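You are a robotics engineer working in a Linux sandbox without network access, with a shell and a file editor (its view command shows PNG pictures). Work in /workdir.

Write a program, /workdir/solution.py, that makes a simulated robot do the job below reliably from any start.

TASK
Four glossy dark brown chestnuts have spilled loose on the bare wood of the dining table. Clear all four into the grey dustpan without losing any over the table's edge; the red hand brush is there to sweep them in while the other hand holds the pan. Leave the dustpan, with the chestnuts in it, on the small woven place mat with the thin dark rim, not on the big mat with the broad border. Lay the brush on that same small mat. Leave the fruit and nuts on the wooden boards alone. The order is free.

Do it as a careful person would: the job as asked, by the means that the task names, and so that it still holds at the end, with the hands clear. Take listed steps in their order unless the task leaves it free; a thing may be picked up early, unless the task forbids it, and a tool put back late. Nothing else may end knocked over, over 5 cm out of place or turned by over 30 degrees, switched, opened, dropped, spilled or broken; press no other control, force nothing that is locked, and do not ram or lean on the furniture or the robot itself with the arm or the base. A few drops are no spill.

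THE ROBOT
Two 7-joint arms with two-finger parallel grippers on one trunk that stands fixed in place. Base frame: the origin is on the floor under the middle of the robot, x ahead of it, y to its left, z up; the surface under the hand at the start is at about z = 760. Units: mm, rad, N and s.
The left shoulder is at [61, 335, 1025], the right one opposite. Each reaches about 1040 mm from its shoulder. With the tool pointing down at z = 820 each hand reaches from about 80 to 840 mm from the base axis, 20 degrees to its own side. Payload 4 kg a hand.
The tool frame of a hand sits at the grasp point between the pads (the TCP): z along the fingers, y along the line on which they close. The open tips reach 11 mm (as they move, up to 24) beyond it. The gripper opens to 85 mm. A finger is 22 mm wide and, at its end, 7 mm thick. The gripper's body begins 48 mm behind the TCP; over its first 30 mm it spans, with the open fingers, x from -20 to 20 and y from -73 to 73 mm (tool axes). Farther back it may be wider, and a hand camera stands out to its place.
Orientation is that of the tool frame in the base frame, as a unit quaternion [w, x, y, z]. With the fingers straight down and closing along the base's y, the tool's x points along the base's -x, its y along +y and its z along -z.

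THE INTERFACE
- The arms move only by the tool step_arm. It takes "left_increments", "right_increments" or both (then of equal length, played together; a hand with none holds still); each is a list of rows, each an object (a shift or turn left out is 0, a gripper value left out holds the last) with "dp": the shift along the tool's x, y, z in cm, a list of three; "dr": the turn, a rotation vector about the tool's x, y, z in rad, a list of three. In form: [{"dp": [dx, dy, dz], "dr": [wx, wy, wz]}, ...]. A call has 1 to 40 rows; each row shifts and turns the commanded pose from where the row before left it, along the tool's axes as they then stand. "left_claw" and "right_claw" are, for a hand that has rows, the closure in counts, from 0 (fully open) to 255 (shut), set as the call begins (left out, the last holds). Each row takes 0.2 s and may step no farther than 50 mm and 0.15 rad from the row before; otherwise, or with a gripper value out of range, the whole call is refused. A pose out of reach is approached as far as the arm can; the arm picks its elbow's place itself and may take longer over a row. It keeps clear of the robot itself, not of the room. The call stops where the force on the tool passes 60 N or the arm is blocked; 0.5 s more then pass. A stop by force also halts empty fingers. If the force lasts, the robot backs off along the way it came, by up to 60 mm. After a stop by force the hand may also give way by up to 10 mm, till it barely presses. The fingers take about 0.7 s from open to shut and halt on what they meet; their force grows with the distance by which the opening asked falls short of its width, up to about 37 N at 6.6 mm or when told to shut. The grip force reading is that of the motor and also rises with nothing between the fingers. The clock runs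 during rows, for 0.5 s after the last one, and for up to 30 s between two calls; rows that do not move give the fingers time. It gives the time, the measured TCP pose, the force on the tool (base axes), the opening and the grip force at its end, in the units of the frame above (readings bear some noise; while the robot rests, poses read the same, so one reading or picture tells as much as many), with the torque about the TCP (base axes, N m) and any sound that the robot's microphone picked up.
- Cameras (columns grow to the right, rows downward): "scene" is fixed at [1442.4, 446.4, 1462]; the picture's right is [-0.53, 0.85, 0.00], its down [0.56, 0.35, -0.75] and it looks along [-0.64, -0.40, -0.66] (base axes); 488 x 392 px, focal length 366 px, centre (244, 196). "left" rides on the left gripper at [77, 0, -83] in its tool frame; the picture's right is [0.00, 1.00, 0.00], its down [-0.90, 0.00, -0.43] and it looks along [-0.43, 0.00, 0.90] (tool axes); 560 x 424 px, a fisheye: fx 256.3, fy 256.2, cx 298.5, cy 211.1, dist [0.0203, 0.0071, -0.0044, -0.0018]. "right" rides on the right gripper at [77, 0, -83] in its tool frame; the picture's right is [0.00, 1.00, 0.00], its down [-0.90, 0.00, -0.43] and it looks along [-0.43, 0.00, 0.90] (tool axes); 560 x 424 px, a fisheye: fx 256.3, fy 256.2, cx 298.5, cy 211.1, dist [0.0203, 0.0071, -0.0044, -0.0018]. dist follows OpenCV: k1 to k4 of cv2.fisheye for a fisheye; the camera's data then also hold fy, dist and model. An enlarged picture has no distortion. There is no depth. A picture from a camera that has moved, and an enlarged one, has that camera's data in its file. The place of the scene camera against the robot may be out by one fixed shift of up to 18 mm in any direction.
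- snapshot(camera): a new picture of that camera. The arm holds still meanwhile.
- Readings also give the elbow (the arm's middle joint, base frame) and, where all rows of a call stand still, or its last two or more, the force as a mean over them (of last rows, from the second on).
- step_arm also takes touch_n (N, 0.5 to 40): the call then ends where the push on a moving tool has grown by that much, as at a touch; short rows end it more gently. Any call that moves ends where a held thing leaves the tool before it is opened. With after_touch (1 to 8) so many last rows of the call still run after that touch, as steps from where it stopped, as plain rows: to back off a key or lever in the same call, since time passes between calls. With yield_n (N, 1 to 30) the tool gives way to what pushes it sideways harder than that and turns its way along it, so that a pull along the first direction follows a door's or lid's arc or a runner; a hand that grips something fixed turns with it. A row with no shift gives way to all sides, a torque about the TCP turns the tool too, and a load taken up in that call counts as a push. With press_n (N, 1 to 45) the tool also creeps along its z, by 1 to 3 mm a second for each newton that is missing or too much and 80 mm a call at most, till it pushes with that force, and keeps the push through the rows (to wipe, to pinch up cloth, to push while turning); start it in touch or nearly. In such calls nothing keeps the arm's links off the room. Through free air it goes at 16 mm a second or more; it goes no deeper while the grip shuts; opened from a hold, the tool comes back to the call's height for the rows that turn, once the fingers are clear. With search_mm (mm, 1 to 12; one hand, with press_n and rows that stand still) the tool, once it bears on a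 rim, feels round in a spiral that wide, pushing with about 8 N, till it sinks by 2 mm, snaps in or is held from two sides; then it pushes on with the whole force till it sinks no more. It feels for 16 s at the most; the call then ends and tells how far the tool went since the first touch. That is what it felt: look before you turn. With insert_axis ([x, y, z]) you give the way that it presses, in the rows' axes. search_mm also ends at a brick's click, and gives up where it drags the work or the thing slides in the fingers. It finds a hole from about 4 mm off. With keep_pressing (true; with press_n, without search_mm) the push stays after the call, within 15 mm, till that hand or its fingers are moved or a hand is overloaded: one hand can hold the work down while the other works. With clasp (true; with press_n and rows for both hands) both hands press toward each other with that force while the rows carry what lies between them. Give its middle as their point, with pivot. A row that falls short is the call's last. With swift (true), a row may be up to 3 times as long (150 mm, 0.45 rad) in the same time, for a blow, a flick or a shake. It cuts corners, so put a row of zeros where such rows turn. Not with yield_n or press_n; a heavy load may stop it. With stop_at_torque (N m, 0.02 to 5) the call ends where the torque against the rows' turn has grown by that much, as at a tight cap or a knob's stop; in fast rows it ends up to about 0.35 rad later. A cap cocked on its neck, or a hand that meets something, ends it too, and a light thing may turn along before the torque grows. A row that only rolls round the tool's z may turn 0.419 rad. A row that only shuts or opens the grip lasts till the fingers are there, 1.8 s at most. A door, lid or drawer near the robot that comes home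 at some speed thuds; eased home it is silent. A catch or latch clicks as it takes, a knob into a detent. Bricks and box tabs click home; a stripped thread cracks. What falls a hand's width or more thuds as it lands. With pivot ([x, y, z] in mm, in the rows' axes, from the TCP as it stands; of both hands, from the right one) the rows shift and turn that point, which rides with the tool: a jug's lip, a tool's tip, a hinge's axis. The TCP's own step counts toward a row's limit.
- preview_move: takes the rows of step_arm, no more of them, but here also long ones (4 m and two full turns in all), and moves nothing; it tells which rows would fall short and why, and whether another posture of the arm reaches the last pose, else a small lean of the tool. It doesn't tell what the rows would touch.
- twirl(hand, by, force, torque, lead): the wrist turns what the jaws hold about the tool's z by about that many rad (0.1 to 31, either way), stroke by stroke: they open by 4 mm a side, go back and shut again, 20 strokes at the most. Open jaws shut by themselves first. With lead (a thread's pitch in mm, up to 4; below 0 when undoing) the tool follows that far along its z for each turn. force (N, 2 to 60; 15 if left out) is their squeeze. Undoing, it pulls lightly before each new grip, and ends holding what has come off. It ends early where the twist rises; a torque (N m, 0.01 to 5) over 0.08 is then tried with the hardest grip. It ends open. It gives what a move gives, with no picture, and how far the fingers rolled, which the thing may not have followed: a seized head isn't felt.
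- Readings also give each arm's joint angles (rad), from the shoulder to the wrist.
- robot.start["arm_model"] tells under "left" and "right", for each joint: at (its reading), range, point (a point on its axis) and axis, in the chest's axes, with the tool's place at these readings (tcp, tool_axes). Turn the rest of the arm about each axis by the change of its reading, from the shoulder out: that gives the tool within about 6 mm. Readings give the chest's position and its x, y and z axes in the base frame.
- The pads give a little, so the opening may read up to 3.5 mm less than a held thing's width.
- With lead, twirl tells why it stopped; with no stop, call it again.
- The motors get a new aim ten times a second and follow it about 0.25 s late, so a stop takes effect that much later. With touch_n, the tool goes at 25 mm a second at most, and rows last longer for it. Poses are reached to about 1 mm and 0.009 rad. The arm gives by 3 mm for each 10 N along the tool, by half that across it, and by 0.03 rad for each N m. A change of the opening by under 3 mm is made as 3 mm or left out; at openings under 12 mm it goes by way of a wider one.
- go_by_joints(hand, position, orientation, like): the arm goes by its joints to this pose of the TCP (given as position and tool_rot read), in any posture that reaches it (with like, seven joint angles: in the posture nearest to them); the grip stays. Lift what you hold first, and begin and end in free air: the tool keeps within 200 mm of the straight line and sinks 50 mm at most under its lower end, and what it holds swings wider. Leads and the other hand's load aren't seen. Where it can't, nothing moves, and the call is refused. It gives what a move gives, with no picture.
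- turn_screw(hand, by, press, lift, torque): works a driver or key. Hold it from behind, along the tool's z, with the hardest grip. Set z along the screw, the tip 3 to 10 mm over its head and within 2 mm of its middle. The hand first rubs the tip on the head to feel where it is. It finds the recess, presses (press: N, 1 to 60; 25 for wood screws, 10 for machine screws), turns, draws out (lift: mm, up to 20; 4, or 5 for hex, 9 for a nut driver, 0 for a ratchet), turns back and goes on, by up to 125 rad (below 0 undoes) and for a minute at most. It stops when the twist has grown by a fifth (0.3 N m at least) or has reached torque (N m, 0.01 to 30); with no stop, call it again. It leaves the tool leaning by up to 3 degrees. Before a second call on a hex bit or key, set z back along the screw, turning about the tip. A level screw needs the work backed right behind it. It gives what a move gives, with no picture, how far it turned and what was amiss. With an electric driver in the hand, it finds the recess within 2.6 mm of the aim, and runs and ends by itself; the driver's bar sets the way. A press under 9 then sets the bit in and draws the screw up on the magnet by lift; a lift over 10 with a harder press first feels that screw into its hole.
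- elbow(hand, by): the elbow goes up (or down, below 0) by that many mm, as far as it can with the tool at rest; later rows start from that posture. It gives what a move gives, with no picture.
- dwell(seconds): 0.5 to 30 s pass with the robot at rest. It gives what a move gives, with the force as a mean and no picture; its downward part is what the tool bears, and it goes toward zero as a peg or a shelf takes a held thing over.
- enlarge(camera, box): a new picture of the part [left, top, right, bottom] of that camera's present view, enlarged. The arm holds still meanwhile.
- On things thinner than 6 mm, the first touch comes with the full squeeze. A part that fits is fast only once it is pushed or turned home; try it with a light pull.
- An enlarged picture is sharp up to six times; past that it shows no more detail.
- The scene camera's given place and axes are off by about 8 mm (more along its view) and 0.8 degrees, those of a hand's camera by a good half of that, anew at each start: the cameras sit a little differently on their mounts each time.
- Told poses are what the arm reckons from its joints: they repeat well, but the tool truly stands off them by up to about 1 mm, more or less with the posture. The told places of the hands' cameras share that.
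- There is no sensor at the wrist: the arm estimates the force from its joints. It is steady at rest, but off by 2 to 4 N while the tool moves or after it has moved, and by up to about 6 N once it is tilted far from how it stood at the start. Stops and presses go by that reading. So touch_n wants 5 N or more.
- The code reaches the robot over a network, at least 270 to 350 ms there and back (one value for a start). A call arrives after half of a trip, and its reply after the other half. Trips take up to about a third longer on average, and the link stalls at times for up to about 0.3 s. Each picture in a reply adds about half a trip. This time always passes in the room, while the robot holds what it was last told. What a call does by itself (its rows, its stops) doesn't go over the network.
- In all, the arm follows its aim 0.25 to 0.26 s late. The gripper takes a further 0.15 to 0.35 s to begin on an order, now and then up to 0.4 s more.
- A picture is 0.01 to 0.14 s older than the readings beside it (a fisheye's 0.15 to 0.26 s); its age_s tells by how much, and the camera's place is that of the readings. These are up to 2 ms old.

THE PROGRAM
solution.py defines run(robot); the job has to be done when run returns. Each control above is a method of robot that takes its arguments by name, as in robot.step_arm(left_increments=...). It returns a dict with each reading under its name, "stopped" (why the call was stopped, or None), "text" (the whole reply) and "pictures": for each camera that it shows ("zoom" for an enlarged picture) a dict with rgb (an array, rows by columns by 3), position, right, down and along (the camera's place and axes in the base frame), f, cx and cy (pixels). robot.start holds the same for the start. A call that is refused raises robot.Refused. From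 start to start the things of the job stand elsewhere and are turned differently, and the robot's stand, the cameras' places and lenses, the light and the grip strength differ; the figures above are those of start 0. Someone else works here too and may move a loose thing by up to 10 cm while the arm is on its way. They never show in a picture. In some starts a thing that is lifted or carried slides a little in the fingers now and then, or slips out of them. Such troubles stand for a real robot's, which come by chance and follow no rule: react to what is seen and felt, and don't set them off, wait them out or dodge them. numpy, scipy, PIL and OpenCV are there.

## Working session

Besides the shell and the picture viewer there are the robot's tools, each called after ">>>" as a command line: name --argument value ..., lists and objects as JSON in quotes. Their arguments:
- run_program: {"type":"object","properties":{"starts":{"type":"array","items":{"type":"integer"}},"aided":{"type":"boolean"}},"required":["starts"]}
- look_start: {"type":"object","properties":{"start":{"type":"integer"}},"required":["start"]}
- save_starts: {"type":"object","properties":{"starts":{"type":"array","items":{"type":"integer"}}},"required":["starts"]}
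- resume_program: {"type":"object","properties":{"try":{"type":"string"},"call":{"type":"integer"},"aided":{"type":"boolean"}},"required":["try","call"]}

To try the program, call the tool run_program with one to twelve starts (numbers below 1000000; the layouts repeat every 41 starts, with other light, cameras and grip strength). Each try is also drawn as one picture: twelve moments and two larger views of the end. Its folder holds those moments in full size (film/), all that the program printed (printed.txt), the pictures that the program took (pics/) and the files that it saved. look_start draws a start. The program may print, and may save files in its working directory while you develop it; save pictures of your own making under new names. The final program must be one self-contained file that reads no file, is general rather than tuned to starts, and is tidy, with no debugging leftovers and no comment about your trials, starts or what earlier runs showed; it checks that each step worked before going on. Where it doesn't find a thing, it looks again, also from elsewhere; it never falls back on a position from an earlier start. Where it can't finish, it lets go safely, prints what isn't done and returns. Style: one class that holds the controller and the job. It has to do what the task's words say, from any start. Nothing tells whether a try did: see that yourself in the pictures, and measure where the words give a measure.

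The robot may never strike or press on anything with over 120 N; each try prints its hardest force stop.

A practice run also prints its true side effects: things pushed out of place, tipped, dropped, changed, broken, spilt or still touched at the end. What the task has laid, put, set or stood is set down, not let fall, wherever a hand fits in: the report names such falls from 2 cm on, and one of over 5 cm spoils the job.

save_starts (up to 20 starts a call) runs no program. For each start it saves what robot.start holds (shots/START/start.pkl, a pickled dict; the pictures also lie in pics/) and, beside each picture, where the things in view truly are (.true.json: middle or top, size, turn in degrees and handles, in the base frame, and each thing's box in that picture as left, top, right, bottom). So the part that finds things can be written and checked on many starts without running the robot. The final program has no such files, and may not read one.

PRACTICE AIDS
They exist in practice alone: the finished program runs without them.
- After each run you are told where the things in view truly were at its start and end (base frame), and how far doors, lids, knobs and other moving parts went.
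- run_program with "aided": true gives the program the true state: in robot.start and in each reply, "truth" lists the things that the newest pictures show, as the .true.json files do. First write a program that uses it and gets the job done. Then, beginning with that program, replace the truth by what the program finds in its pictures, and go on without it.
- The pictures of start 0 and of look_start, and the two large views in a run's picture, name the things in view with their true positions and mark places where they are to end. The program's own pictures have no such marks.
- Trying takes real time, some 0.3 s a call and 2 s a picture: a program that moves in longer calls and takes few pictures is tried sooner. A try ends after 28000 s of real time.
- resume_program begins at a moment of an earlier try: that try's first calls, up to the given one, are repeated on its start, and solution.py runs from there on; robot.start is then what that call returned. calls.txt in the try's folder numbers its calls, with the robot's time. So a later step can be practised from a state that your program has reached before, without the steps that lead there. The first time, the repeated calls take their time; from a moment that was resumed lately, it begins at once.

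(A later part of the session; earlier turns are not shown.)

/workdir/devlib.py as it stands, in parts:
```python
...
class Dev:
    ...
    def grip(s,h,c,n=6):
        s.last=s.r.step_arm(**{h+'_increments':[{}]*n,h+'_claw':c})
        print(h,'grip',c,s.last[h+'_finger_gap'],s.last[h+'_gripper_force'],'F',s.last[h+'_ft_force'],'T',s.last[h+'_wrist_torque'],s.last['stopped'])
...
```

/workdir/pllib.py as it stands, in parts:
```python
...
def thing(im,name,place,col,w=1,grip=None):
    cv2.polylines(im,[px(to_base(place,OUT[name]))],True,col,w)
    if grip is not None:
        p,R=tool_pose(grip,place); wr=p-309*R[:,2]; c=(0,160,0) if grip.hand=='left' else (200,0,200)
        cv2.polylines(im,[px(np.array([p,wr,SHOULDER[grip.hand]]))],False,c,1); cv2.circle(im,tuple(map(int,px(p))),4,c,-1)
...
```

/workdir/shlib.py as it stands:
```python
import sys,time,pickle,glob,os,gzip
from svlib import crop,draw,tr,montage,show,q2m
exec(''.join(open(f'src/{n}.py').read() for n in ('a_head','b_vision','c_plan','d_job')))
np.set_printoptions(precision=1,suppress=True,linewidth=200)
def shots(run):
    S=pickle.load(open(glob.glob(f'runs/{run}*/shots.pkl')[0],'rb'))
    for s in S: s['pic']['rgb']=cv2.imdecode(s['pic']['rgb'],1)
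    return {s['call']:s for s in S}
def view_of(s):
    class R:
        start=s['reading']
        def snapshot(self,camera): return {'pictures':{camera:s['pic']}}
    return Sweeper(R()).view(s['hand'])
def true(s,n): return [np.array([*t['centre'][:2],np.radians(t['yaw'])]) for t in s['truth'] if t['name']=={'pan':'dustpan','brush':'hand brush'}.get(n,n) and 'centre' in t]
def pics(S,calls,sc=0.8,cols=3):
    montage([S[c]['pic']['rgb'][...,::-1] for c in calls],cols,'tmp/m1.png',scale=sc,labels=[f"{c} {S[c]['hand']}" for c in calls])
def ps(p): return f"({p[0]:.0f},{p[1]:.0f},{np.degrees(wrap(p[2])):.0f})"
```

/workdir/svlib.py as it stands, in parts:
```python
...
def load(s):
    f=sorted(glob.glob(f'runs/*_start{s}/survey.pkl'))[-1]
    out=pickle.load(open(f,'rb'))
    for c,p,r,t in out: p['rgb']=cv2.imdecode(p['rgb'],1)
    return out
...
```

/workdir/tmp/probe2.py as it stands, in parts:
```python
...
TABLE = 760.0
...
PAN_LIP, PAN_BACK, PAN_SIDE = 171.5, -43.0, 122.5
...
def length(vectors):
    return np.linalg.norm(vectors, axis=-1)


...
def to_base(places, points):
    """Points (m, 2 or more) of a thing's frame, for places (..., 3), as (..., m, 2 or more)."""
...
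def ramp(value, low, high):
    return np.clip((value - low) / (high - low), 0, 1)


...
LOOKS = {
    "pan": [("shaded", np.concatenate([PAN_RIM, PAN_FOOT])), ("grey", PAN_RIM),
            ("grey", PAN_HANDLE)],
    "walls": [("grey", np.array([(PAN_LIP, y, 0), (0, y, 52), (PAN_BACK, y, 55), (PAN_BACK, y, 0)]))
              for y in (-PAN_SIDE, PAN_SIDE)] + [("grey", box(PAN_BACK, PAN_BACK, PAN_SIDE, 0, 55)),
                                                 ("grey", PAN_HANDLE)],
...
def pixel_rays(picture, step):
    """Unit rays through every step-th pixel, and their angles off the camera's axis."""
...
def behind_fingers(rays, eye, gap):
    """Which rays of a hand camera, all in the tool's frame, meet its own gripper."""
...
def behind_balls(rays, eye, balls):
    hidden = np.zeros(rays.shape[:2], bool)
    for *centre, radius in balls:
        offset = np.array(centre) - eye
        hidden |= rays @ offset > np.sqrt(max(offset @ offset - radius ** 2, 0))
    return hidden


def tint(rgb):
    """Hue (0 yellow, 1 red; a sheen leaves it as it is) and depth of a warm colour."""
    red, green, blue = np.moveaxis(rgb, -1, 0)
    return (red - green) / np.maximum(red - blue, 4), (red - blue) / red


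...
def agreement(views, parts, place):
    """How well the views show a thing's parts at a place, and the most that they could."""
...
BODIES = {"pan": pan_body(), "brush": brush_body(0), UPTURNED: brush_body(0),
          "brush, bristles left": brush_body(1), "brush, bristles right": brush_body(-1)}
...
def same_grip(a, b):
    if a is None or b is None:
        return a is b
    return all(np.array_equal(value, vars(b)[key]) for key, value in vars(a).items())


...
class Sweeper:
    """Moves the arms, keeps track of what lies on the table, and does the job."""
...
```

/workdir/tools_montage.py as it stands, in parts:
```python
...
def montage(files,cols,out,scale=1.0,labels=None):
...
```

```bash
cd /workdir && cat > tmp/e8.py <<'EOF'
from shlib import *
def fit(view,thing,near,far):
    x0=thing.grip.point[0]; x1=PAN_LIP if thing.look=='pan' else 136
    parts=[(c,p+np.outer(near+(far-near)*(p[:,0]-x0)/(x1-x0),[0,0,1])) for c,p in LOOKS[thing.look]]
    return agreement([view],parts,thing.place)
R={}
for run in sorted(glob.glob('runs/04[02]_*')):
    S=shots(run[5:]); seen={}
    for c,s in S.items():
        for n,t in s['things'].items():
            if t.grip and t.grip.hand==s['hand'] and t.sag<2:
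                key=(t.look,tuple(int(v) for v in t.grip.point[:2]),round(t.grip.yaw,1),t.grip.tilt)
                seen[key]=seen.get(key,0)+1
                if seen[key]>3: continue
                s=dict(s,pic=dict(s['pic']),reading=dict(s['reading']))
                lift=s['reading'][s['hand']+'_position'][2]-TABLE-t.grip.point[2]; up=32-lift
                s['pic']['position']=np.array(s['pic']['position'])+[0,0,up]; s['reading'][s['hand']+'_position']=np.array(s['reading'][s['hand']+'_position'])+[0,0,up]
                v=view_of(s); a,m=fit(v,t,32,32)
                R.setdefault(key,[]).append([a/m]+[(a-fit(v,t,*h)[0])/m for h in ((32,3),(3,3),(32,61),(61,61))])
for k,v in sorted(R.items()):
    v=np.array(v); print(k,len(v),'q %.2f'%v[:,0].min(),'| min',np.round(v[:,1:].min(0),2).tolist(),'med',np.round(np.median(v[:,1:],0),2).tolist())
EOF
python3 - < tmp/e8.py
```

```text
('brush', (-54, 0), 0, 0.7) 19 q 0.09 | min [-0.10999999940395355, -0.10000000149011612, 0.009999999776482582, 0.11999999731779099] med [0.05999999865889549, 0.07999999821186066, 0.15000000596046448, 0.3199999928474426]
('brush', (-49, 0), 0, 0.3) 41 q 0.59 | min [-0.05000000074505806, -0.019999999552965164, -0.009999999776482582, 0.009999999776482582] med [-0.0, 0.05000000074505806, 0.03999999910593033, 0.25999999046325684]
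('brush', (-46, 0), 0, 0) 3 q 0.79 | min [-0.009999999776482582, 0.07000000029802322, 0.07000000029802322, 0.4000000059604645] med [0.009999999776482582, 0.07999999821186066, 0.10000000149011612, 0.4300000071525574]
('brush', (-46, 0), 3.1, 0) 12 q 0.29 | min [0.029999999329447746, -0.019999999552965164, -0.03999999910593033, 0.25] med [0.11999999731779099, 0.07000000029802322, -0.009999999776482582, 0.6800000071525574]
('brush', (-46, 0), 3.1, 0.4) 2 q 0.83 | min [0.15000000596046448, 0.23000000417232513, 0.05000000074505806, 0.6899999976158142] med [0.17000000178813934, 0.23999999463558197, 0.07000000029802322, 0.7099999785423279]
('brush', (30, 0), 3.1, 0.4) 5 q 0.61 | min [-0.009999999776482582, -0.009999999776482582, 0.009999999776482582, 0.05000000074505806] med [0.10000000149011612, 0.07999999821186066, 0.05000000074505806, 0.27000001072883606]
('brush', (30, 0), 3.1, 0.8) 1 q 0.72 | min [0.2199999988079071, 0.07999999821186066, 0.09000000357627869, 0.36000001430511475] med [0.2199999988079071, 0.07999999821186066, 0.09000000357627869, 0.36000001430511475]
('brush', (60, 0), 0, 0.5) 1 q 0.62 | min [-0.0, -0.009999999776482582, 0.3100000023841858, 0.3199999928474426] med [-0.0, -0.009999999776482582, 0.3100000023841858, 0.3199999928474426]
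('pan', (-85, 0), 0, 0) 1 q 0.92 | min [-0.029999999329447746, 0.11999999731779099, 0.029999999329447746, 0.20999999344348907] med [-0.029999999329447746, 0.11999999731779099, 0.029999999329447746, 0.20999999344348907]
('pan', (-85, 0), 0, 0.35) 10 q 0.88 | min [0.019999999552965164, 0.10999999940395355, 0.009999999776482582, 0.019999999552965164] med [0.03999999910593033, 0.14000000059604645, 0.029999999329447746, 0.05000000074505806]
('pan', (-85, 0), 0, 0.75) 44 q 0.77 | min [0.009999999776482582, 0.09000000357627869, 0.12999999523162842, 0.23999999463558197] med [0.10000000149011612, 0.23000000417232513, 0.1599999964237213, 0.30000001192092896]
('pan', (-85, 0), 0, 0.95) 1 q 0.88 | min [0.10999999940395355, 0.30000001192092896, 0.1899999976158142, 0.3199999928474426] med [0.10999999940395355, 0.30000001192092896, 0.1899999976158142, 0.3199999928474426]
('pan', (-42, -66), np.float64(1.6), 0.8) 1 q 0.85 | min [0.15000000596046448, 0.20000000298023224, 0.07999999821186066, 0.4000000059604645] med [0.15000000596046448, 0.20000000298023224, 0.07999999821186066, 0.4000000059604645]
('pan', (-42, 66), np.float64(-1.6), 0.8) 1 q 0.75 | min [0.07000000029802322, 0.20999999344348907, 0.10000000149011612, 0.30000001192092896] med [0.07000000029802322, 0.20999999344348907, 0.10000000149011612, 0.30000001192092896]
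('pan', (20, -121), 3.1, 0) 1 q 1.08 | min [0.009999999776482582, 0.15000000596046448, 0.03999999910593033, 0.019999999552965164] med [0.009999999776482582, 0.15000000596046448, 0.03999999910593033, 0.019999999552965164]
('pan', (20, -121), 3.1, 0.4) 2 q 0.99 | min [0.09000000357627869, 0.10999999940395355, 0.029999999329447746, 0.18000000715255737] med [0.09000000357627869, 0.10999999940395355, 0.03999999910593033, 0.18000000715255737]
('pan', (20, -121), 3.1, 0.75) 4 q 0.85 | min [0.009999999776482582, 0.18000000715255737, 0.09000000357627869, -0.15000000596046448] med [0.12999999523162842, 0.25, 0.15000000596046448, 0.2800000011920929]
('pan', (20, 121), 3.1, 0.4) 2 q 0.95 | min [0.029999999329447746, 0.23000000417232513, 0.12999999523162842, 0.1599999964237213] med [0.05999999865889549, 0.23000000417232513, 0.14000000059604645, 0.18000000715255737]
('pan', (20, 121), 3.1, 0.75) 3 q 0.86 | min [0.14000000059604645, 0.2800000011920929, 0.17000000178813934, 0.3199999928474426] med [0.14000000059604645, 0.3199999928474426, 0.2199999988079071, 0.33000001311302185]
('pan', (45, -121), 3.1, 1.0) 2 q 0.88 | min [0.25, 0.23999999463558197, 0.20999999344348907, 0.3199999928474426] med [0.25999999046325684, 0.25999999046325684, 0.2199999988079071, 0.3199999928474426]
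```

```bash
cd /workdir && cat > tmp/slid.py <<'EOF'
def detail(picture, name):
    """The outlines and fine structure of what has the pan's or the brush's colour, at half size."""
    rgb = cv2.resize(np.float32(picture["rgb"]), None, fx=0.5, fy=0.5, interpolation=cv2.INTER_AREA) + 5
    hue, depth = tint(rgb)
    layer = (ramp(hue, 0.72, 0.84) * ramp(depth, 0.15, 0.3) if name == "brush" else
             ramp(depth, 0.3, 0.15) * (np.log(rgb[..., 1]) - 3))
    return np.float32(np.tanh(8 * (cv2.GaussianBlur(layer, (0, 0), 1) - cv2.GaussianBlur(layer, (0, 0), 3))))

def mask_of(picture, thing, pose, gap):
    position, rotation = pose
    eye=np.array(picture["position"],float)
    rays, angle = pixel_rays(picture, 2)
    balls = BODIES[thing.look].balls
    balls = balls[np.abs(balls[:, 0] - thing.grip.point[0]) > 55]
    balls = to_base(thing.place, balls) + [0, 0, position[2] - thing.grip.point[2], 10]
    return behind_balls(rays, eye, balls) & (angle < 1.02) & ~behind_fingers(rays @ rotation, (eye - position) @ rotation, gap)

def shift(a, b, mask, name, R=24):
    match = cv2.matchTemplate(np.pad(detail(b, name), R), detail(a, name) * mask, cv2.TM_CCORR)
    own = ((detail(a, name) * mask) ** 2).sum()
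    k = np.array(np.unravel_index(match.argmax(), match.shape)) - R
    return k, match[R-1:R+2, R-1:R+2].max() / match.max(), match.max() / own
EOF
cat > tmp/e9.py <<'EOF'
from shlib import *
import json
exec(open('tmp/slid.py').read())
def pose(s):
    class R: start=s['reading']
    return Sweeper(R()).pose(s['hand'])
R={}; odd=[]
for run in sorted(glob.glob('runs/04[02]_*')):
    S=shots(run[5:]); last={}
    for c,s in S.items():
        for n,t in s['things'].items():
            if not t.grip: last.pop(n,None); continue
            if t.grip.hand!=s['hand']: continue
            if n in last and same_grip(last[n][1].grip,t.grip):
                a,ta=last[n]; m=mask_of(a['pic'],ta,pose(a),a['reading'][a['hand']+'_finger_gap'])
                k,r,q=shift(a['pic'],s['pic'],m,n)
                key=(t.look,tuple(int(v) for v in t.grip.point[:2]),float(round(t.grip.yaw,1)),t.grip.tilt)
                R.setdefault(key,[]).append((length(k),r,q))
                if length(k)>2.5 or q<0.55: odd.append((run[5:8]+run[14:],a['call'],c,n[0],k.tolist(),round(float(r),2),round(float(q),2),round(ta.sag),round(t.sag)))
            last[n]=(s,t)
for k,v in sorted(R.items()):
    v=np.array(v,float); print(k,len(v),'shift p50/p90/max',np.round(np.percentile(v[:,0],[50,90,100]),1),'q min/med',round(v[:,2].min(),2),round(np.median(v[:,2]),2))
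for o in odd: print(o)
def pic(f):
    p=json.load(open(f+'.json')); p['rgb']=cv2.imread(f+'.png')[...,::-1]; return p
ims=[]
for run,c,n,fs in (('042_start16419',225,'brush',glob.glob('runs/043*/pics/*right.png')),('042_start16437',212,'pan',sorted(glob.glob('runs/045*/pics/*left.png')))):
    S=shots(run); a=[S[k] for k in (c-1,c) if k in S and S[k]['things'][n].grip and S[k]['hand']==S[k]['things'][n].grip.hand][-1]
    m=mask_of(a['pic'],a['things'][n],pose(a),22)
    ims.append(np.uint8(127+120*detail(a['pic'],n)*m))
    for f in fs: print(f[5:],shift(a['pic'],pic(f[:-4]),m,n))
    ims.append(np.uint8(127+120*detail(pic(fs[-1][:-4]),n)))
cv2.imwrite('tmp/m1.png',np.hstack(ims))
EOF
python3 - < tmp/e9.py
```

```text
('brush', (-54, 0), 0.0, 0.7) 33 shift p50/p90/max [ 1.   7.8 12. ] q min/med 0.82 0.96
('brush', (-49, 0), 0.0, 0.3) 93 shift p50/p90/max [ 1.  17.8 22. ] q min/med 0.78 0.98
('brush', (-46, 0), 3.1, 0) 47 shift p50/p90/max [0. 0. 3.] q min/med 0.9 0.99
('pan', (-85, 0), 0.0, 0.35) 25 shift p50/p90/max [0. 1. 1.] q min/med 0.64 0.9
('pan', (-85, 0), 0.0, 0.75) 148 shift p50/p90/max [0. 1. 3.] q min/med 0.33 0.87
('04012313', 77, 86, 'b', [5, 0], 0.99, 0.98, 0, 0)
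('04012313', 86, 95, 'b', [8, 0], 0.98, 0.92, 0, 5)
('04012313', 95, 105, 'b', [17, 0], 0.94, 0.94, 5, 5)
('04012313', 117, 125, 'b', [6, 0], 0.99, 0.99, 6, 6)
('04012315', 66, 83, 'p', [0, 0], 1.0, 0.39, 0, 0)
('04012315', 79, 84, 'b', [18, 0], 0.85, 0.89, 0, 0)
('04012316', 88, 133, 'b', [4, 0], 1.0, 0.95, 0, 2)
('04012316', 133, 141, 'b', [3, 0], 1.0, 1.0, 2, 2)
('04012316', 148, 158, 'b', [3, 0], 1.0, 0.99, 2, 2)
('04012317', 131, 164, 'p', [3, 0], 0.62, 0.69, 0, 6)
('04012317', 165, 174, 'b', [3, 0], 0.95, 0.9, 4, 4)
('04012317', 299, 334, 'b', [22, 0], 0.87, 0.94, 0, 0)
('04012322', 112, 122, 'p', [2, 0], 0.88, 0.53, 1, 2)
('04012324', 181, 200, 'b', [12, 0], 0.59, 0.87, 0, 0)
('04012324', 208, 215, 'b', [-10, 0], 0.66, 0.82, 0, 0)
('04012324', 292, 300, 'b', [11, 0], 0.54, 0.93, 0, 0)
('04216402', 77, 86, 'b', [16, 0], 0.84, 0.84, 0, 0)
('04216402', 122, 131, 'b', [12, 0], 0.97, 0.99, 2, 2)
('04216405', 69, 76, 'b', [5, 0], 1.0, 0.97, 0, 0)
('04216405', 78, 87, 'b', [3, 0], 1.0, 1.0, 0, 0)
('04216405', 87, 92, 'b', [5, 0], 0.99, 0.96, 0, 0)
('04216418', 83, 91, 'b', [5, 0], 0.99, 0.99, 0, 0)
('04216419', 78, 87, 'b', [19, 0], 0.95, 0.92, 0, 4)
('04216419', 87, 96, 'b', [16, 0], 0.93, 0.98, 4, 4)
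('04216419', 103, 112, 'b', [20, 0], 0.89, 0.95, 4, 4)
('04216419', 112, 117, 'b', [16, 0], 0.94, 0.96, 4, 4)
('04216419', 117, 125, 'b', [-5, 0], 1.0, 0.83, 4, 4)
('04216419', 132, 140, 'b', [19, 0], 0.92, 0.93, 4, 4)
('04216419', 140, 147, 'b', [-3, 0], 1.0, 0.78, 4, 4)
('04216419', 147, 155, 'b', [19, 0], 0.87, 0.94, 4, 4)
('04216419', 162, 170, 'b', [19, 0], 0.89, 0.95, 4, 4)
('04216419', 182, 190, 'b', [18, 0], 0.92, 0.97, 4, 4)
('04216419', 202, 210, 'b', [19, 0], 0.9, 0.93, 1, 1)
('04216419', 217, 225, 'b', [19, 0], 0.94, 0.94, 1, 1)
('04216422', 139, 147, 'b', [8, 0], 0.67, 0.97, 0, 0)
('04216422', 147, 161, 'b', [-7, 0], 0.75, 0.95, 0, -1)
('04216422', 161, 169, 'b', [6, 0], 0.74, 0.96, -1, -1)
('04216422', 169, 179, 'b', [4, 0], 0.91, 0.93, -1, -1)
('04216422', 179, 187, 'b', [-4, 0], 0.93, 0.95, -1, -1)
('04216422', 187, 199, 'b', [-7, 0], 0.8, 0.95, -1, 0)
('04216422', 199, 207, 'b', [7, 0], 0.7, 0.97, 0, 0)
('04216422', 291, 300, 'b', [3, 0], 1.0, 0.96, -2, -2)
('04216429', 28, 64, 'b', [5, 0], 0.99, 0.98, 0, -1)
('04216429', 64, 72, 'b', [3, 0], 1.0, 0.99, -1, -1)
('04216429', 85, 94, 'b', [3, 0], 1.0, 1.0, 0, 0)
('04216437', 47, 82, 'p', [-1, 1], 1.0, 0.49, 0, 1)
('04216437', 76, 83, 'b', [4, 0], 0.89, 0.9, 0, 3)
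('04216437', 139, 147, 'b', [8, 0], 0.99, 0.99, 0, 0)
('04216437', 159, 167, 'b', [4, 0], 1.0, 0.99, 0, 0)
('04216437', 261, 308, 'p', [3, 0], 0.83, 0.33, 0, 7)
('04216438', 112, 120, 'b', [5, 0], 1.0, 0.96, 1, 1)
('04216438', 162, 171, 'b', [16, 0], 0.91, 0.99, 1, 1)
043_start16419/pics/277_right.png (array([18, -1]), np.float32(0.85963726), np.float32(0.8639849))
045_start16437/pics/255_left.png (array([2, 0]), np.float32(0.98018014), np.float32(0.7366769))
045_start16437/pics/257_left.png (array([2, 0]), np.float32(0.9649021), np.float32(0.65875655))
045_start16437/pics/259_left.png (array([2, 0]), np.float32(0.96149874), np.float32(0.6059567))
045_start16437/pics/261_left.png (array([15, -3]), np.float32(0.04238287), np.float32(0.22938694))
045_start16437/pics/263_left.png (array([16,  1]), np.float32(-0.025589129), np.float32(0.22197002))
045_start16437/pics/265_left.png (array([14,  3]), np.float32(-0.25819737), np.float32(0.17644389))
045_start16437/pics/267_left.png (array([15, -4]), np.float32(0.018665414), np.float32(0.19874917))
```

View /workdir/tmp/m1.png

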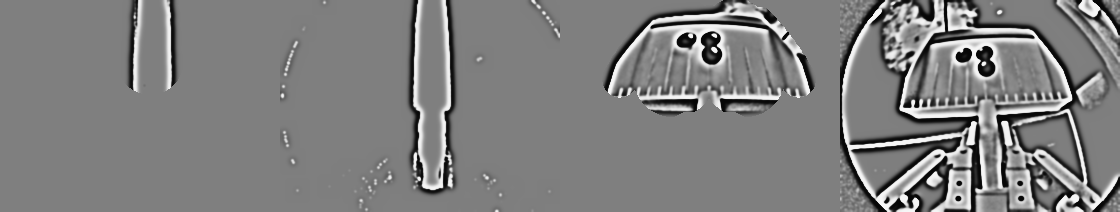

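```bash
cd /workdir && cat >> tmp/slid.py <<'EOF'
def redness(picture):
    rgb = cv2.resize(np.float32(picture["rgb"]), None, fx=0.5, fy=0.5, interpolation=cv2.INTER_AREA) + 5
    hue, depth = tint(rgb)
    return ramp(hue, 0.72, 0.84) * ramp(depth, 0.12, 0.22)
def area(a,b,m): return (redness(b)*m).sum()/(redness(a)*m).sum()
EOF
cat > tmp/e9.py <<'EOF'
from shlib import *
import json
exec(open('tmp/slid.py').read())
def pose(s):
    class R: start=s['reading']
    return Sweeper(R()).pose(s['hand'])
R={}; odd=[]
for run in sorted(glob.glob('runs/04[02]_*')):
    S=shots(run[5:]); last={}
    for c,s in S.items():
        for n,t in s['things'].items():
            if not t.grip: last.pop(n,None); continue
            if t.grip.hand!=s['hand'] or n!='brush': continue
            if n in last and same_grip(last[n][1].grip,t.grip):
                a,ta=last[n]; m=mask_of(a['pic'],ta,pose(a),a['reading'][a['hand']+'_finger_gap'])
                r=area(a['pic'],s['pic'],m)
                key=(t.look,tuple(int(v) for v in t.grip.point[:2]),float(round(t.grip.yaw,1)),t.grip.tilt)
                R.setdefault(key,[]).append(r)
                if abs(r-1)>0.055: odd.append((run[5:8]+run[14:],a['call'],c,round(float(r),2),round(ta.sag),round(t.sag),key[1:]))
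            last[n]=(s,t)
for k,v in sorted(R.items()): print(k,len(v),np.round(np.percentile(v,[0,10,50,90,100]),2).tolist())
for o in odd: print(o)
def pic(f):
    p=json.load(open(f+'.json')); p['rgb']=cv2.imread(f+'.png')[...,::-1]; return p
S=shots('042_start16419'); a=S[225]; m=mask_of(a['pic'],a['things']['brush'],pose(a),22); b=pic('runs/043_start16419/pics/277_right')
print('9 degrees',area(a['pic'],b,m))
d='runs/041_start16437/pics/'; mm=np.zeros((212,280)); mm[:120,120:180]=1
print('041',[area(pic(d+'126_left'),pic(d+k),mm) for k in ('112_left','136_left','148_left')])
montage([a['pic']['rgb'][...,::-1].copy(),b['rgb'][...,::-1].copy()],2,'tmp/m1.png',scale=0.8,labels=['before','9 deg'])
EOF
python3 - < tmp/e9.py
```

```text
('brush', (-54, 0), 0.0, 0.7) 33 [0.84, 0.89, 1.0, 1.05, 1.19]
('brush', (-49, 0), 0.0, 0.3) 93 [0.93, 0.97, 1.0, 1.03, 1.06]
('brush', (-46, 0), 3.1, 0) 47 [0.94, 0.98, 1.0, 1.01, 1.03]
('04012315', 79, 84, 0.94, 0, 0, ((-49, 0), 0.0, 0.3))
('04012317', 165, 174, 0.94, 4, 4, ((-46, 0), 3.1, 0))
('04012324', 181, 200, 0.86, 0, 0, ((-54, 0), 0.0, 0.7))
('04012324', 208, 215, 1.19, 0, 0, ((-54, 0), 0.0, 0.7))
('04012324', 292, 300, 0.84, 0, 0, ((-54, 0), 0.0, 0.7))
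('04216402', 77, 86, 0.93, 0, 0, ((-49, 0), 0.0, 0.3))
('04216419', 140, 147, 1.06, 4, 4, ((-49, 0), 0.0, 0.3))
('04216422', 139, 147, 0.89, 0, 0, ((-54, 0), 0.0, 0.7))
('04216422', 147, 161, 1.12, 0, -1, ((-54, 0), 0.0, 0.7))
('04216422', 161, 169, 0.9, -1, -1, ((-54, 0), 0.0, 0.7))
('04216422', 179, 187, 1.06, -1, -1, ((-54, 0), 0.0, 0.7))
('04216422', 187, 199, 1.11, -1, 0, ((-54, 0), 0.0, 0.7))
('04216422', 199, 207, 0.89, 0, 0, ((-54, 0), 0.0, 0.7))
('04216437', 76, 83, 0.93, 0, 3, ((-54, 0), 0.0, 0.7))
9 degrees 0.93632126
041 [np.float64(0.9930060030544668), np.float64(0.9298777388072526), np.float64(0.8488401513882283)]
```

View /workdir/tmp/m1.png

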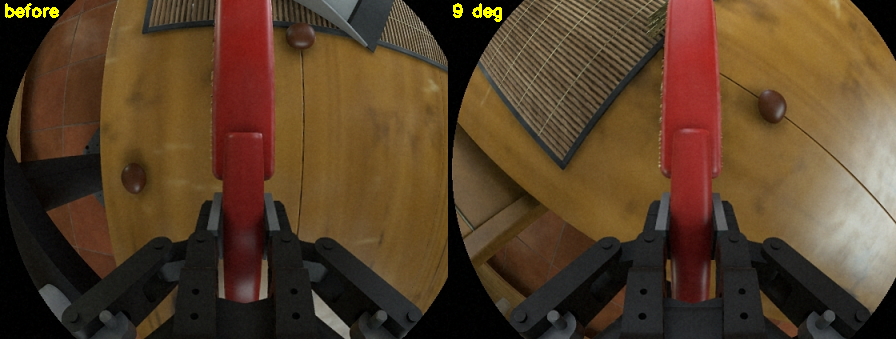

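```bash
cd /workdir && wc -l src/*.py && cat src/a_head.py
```

```text
  148 src/a_head.py
  362 src/b_vision.py
  721 src/c_plan.py
  549 src/d_job.py
   80 src/z_debug.py
 1860 total
"""Sweep four chestnuts into the dustpan, then leave pan and brush on the small mat.

Lengths are in mm and angles in rad. A thing's place is (x, y, yaw) in the base frame.
In a thing's own frame x points from the handle to the lip or head, and z is the
height above the table.
"""
import contextlib
import itertools
import re
from types import SimpleNamespace

import cv2
import numpy as np
from scipy import ndimage, sparse
from scipy.sparse.csgraph import dijkstra
from scipy.spatial import cKDTree
from scipy.spatial.transform import Rotation

TABLE = 760.0
HANDS = ("left", "right")
CHESTNUTS = 4
NUT_RADIUS = 17.0
MAT_SIZE = np.array([550.0, 370.0])
MAT_HEIGHT = 3.0
WOOD_HUE = 0.41
PAN_LIP, PAN_BACK, PAN_SIDE = 171.5, -43.0, 122.5
PAN_SAFE = 104.0       # a chestnut nearer to the lip than this is not yet in the pan

# The top view: a grid on the table's plane, rows along x and columns along y.
CELL = 2.5
COARSE = 10.0
ORIGIN = np.array([0.0, -1300.0])
SHAPE = (560, 1040)
GRID = ORIGIN + CELL * np.moveaxis(np.indices(SHAPE), 0, -1).astype(np.float32)
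COARSE_GRID = GRID[::4, ::4]


# ---------------------------------------------------------------- geometry

def turn(vector):
    return Rotation.from_rotvec(vector).as_matrix()


def wrap(angle):
    return (angle + np.pi) % (2 * np.pi) - np.pi


def heading(yaw):
    return np.stack([np.cos(yaw), np.sin(yaw)], -1)


def length(vectors):
    return np.linalg.norm(vectors, axis=-1)


def nearest(points, others):
    """How far each point is from the nearest of the others, seen from above."""
    return length(points[..., None, :2] - others[:, :2]).min(-1, initial=1e4)


def to_base(places, points):
    """Points (m, 2 or more) of a thing's frame, for places (..., 3), as (..., m, 2 or more)."""
    places, points = np.asarray(places, float), np.asarray(points, float)
    c, s = np.cos(places[..., 2:]), np.sin(places[..., 2:])
    out = np.broadcast_to(points, places.shape[:-1] + points.shape).copy()
    out[..., 0] = places[..., :1] + c * points[:, 0] - s * points[:, 1]
    out[..., 1] = places[..., 1:2] + s * points[:, 0] + c * points[:, 1]
    return out


def to_local(place, points):
    """Base points (..., 2) in the frame of a place; the two broadcast."""
    place = np.asarray(place, float)
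    d = np.asarray(points, float)[..., :2] - place[..., :2]
    c, s = np.cos(place[..., 2]), np.sin(place[..., 2])
    return np.stack([c * d[..., 0] + s * d[..., 1], c * d[..., 1] - s * d[..., 0]], -1)


def box(x0, x1, half, z0, z1, rise=0.0):
    """Corners of a bar along x whose x0 end stands higher by rise."""
    return np.array([(x, y, z + rise * (x == x0)) for x in (x0, x1) for y in (-half, half)
                     for z in (z0, z1)], float)


def mirrored(points):
    points = np.array(points, float)
    other = points.copy()
    other[:, 1] *= -1
    return np.concatenate([points, other])


def on_side(points, side):
    """The standing brush's points after it has toppled; side is where its bristles point."""
    return np.stack([points[:, 0], side * (39 - points[:, 2]), 18 + side * points[:, 1]], -1)


def on_back(points):
    """The standing brush's points after it has rolled onto its back."""
    return np.stack([points[:, 0], -points[:, 1], 68.5 - 0.054 * points[:, 0] - points[:, 2]], -1)


def cell_of(points, cell=CELL):
    return (np.asarray(points)[..., :2] - ORIGIN) / cell


def sample(grid, points, cell=CELL):
    """The grid's values at base points; beyond it, those of its border."""
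    index = np.rint(cell_of(points, cell)).astype(int)
    return grid[..., np.clip(index[..., 0], 0, grid.shape[-2] - 1),
                np.clip(index[..., 1], 0, grid.shape[-1] - 1)]


def fill(grid, points, value, cell=CELL, corner=0):
    """Paint the convex hull of base points into a grid."""
    corners = np.rint((cell_of(points, cell) - corner)[:, ::-1] * 16).astype(np.int32)
    cv2.fillConvexPoly(grid, cv2.convexHull(corners), value, shift=4)


def ramp(value, low, high):
    return np.clip((value - low) / (high - low), 0, 1)


def disc(radius):
    return cv2.getStructuringElement(cv2.MORPH_ELLIPSE, (2 * radius + 1, 2 * radius + 1))


# What the cameras see of the things: convex parts, back to front, each with its colour.
PAN_RIM = mirrored([(PAN_LIP, PAN_SIDE, 2), (0, PAN_SIDE, 52), (PAN_BACK, PAN_SIDE, 55)])
PAN_FOOT = mirrored([(PAN_LIP, PAN_SIDE, 0), (PAN_BACK, PAN_SIDE, 0)])
PAN_HANDLE = box(-170, -38, 11, 34, 50, rise=14)
BRUSH_PARTS = [("straw", box(-16, 136, 19, 0, 48)),
               ("red", mirrored([(x, y, z) for x, y in ((-21, 16), (100, 16), (141, 11))
                                 for z in (51, 61)])),
               ("red", box(-137, -10, 9.5, 53, 66, rise=8))]
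UPTURNED = "brush, bristles up"
LOOKS = {
    "pan": [("shaded", np.concatenate([PAN_RIM, PAN_FOOT])), ("grey", PAN_RIM),
            ("grey", PAN_HANDLE)],
    "walls": [("grey", np.array([(PAN_LIP, y, 0), (0, y, 52), (PAN_BACK, y, 55), (PAN_BACK, y, 0)]))
              for y in (-PAN_SIDE, PAN_SIDE)] + [("grey", box(PAN_BACK, PAN_BACK, PAN_SIDE, 0, 55)),
                                                 ("grey", PAN_HANDLE)],
    "chestnut": [("brown", box(-14, 14, 14, 0, 19))],
    "mat": [("woven", box(-275, 275, 185, 0, 3))],
    "brush": BRUSH_PARTS,
    "brush, bristles left": [(c, on_side(p, 1)) for c, p in BRUSH_PARTS],
    "brush, bristles right": [(c, on_side(p, -1)) for c, p in BRUSH_PARTS],
    UPTURNED: [(c, on_back(p)) for c, p in BRUSH_PARTS[::-1]],
}
```

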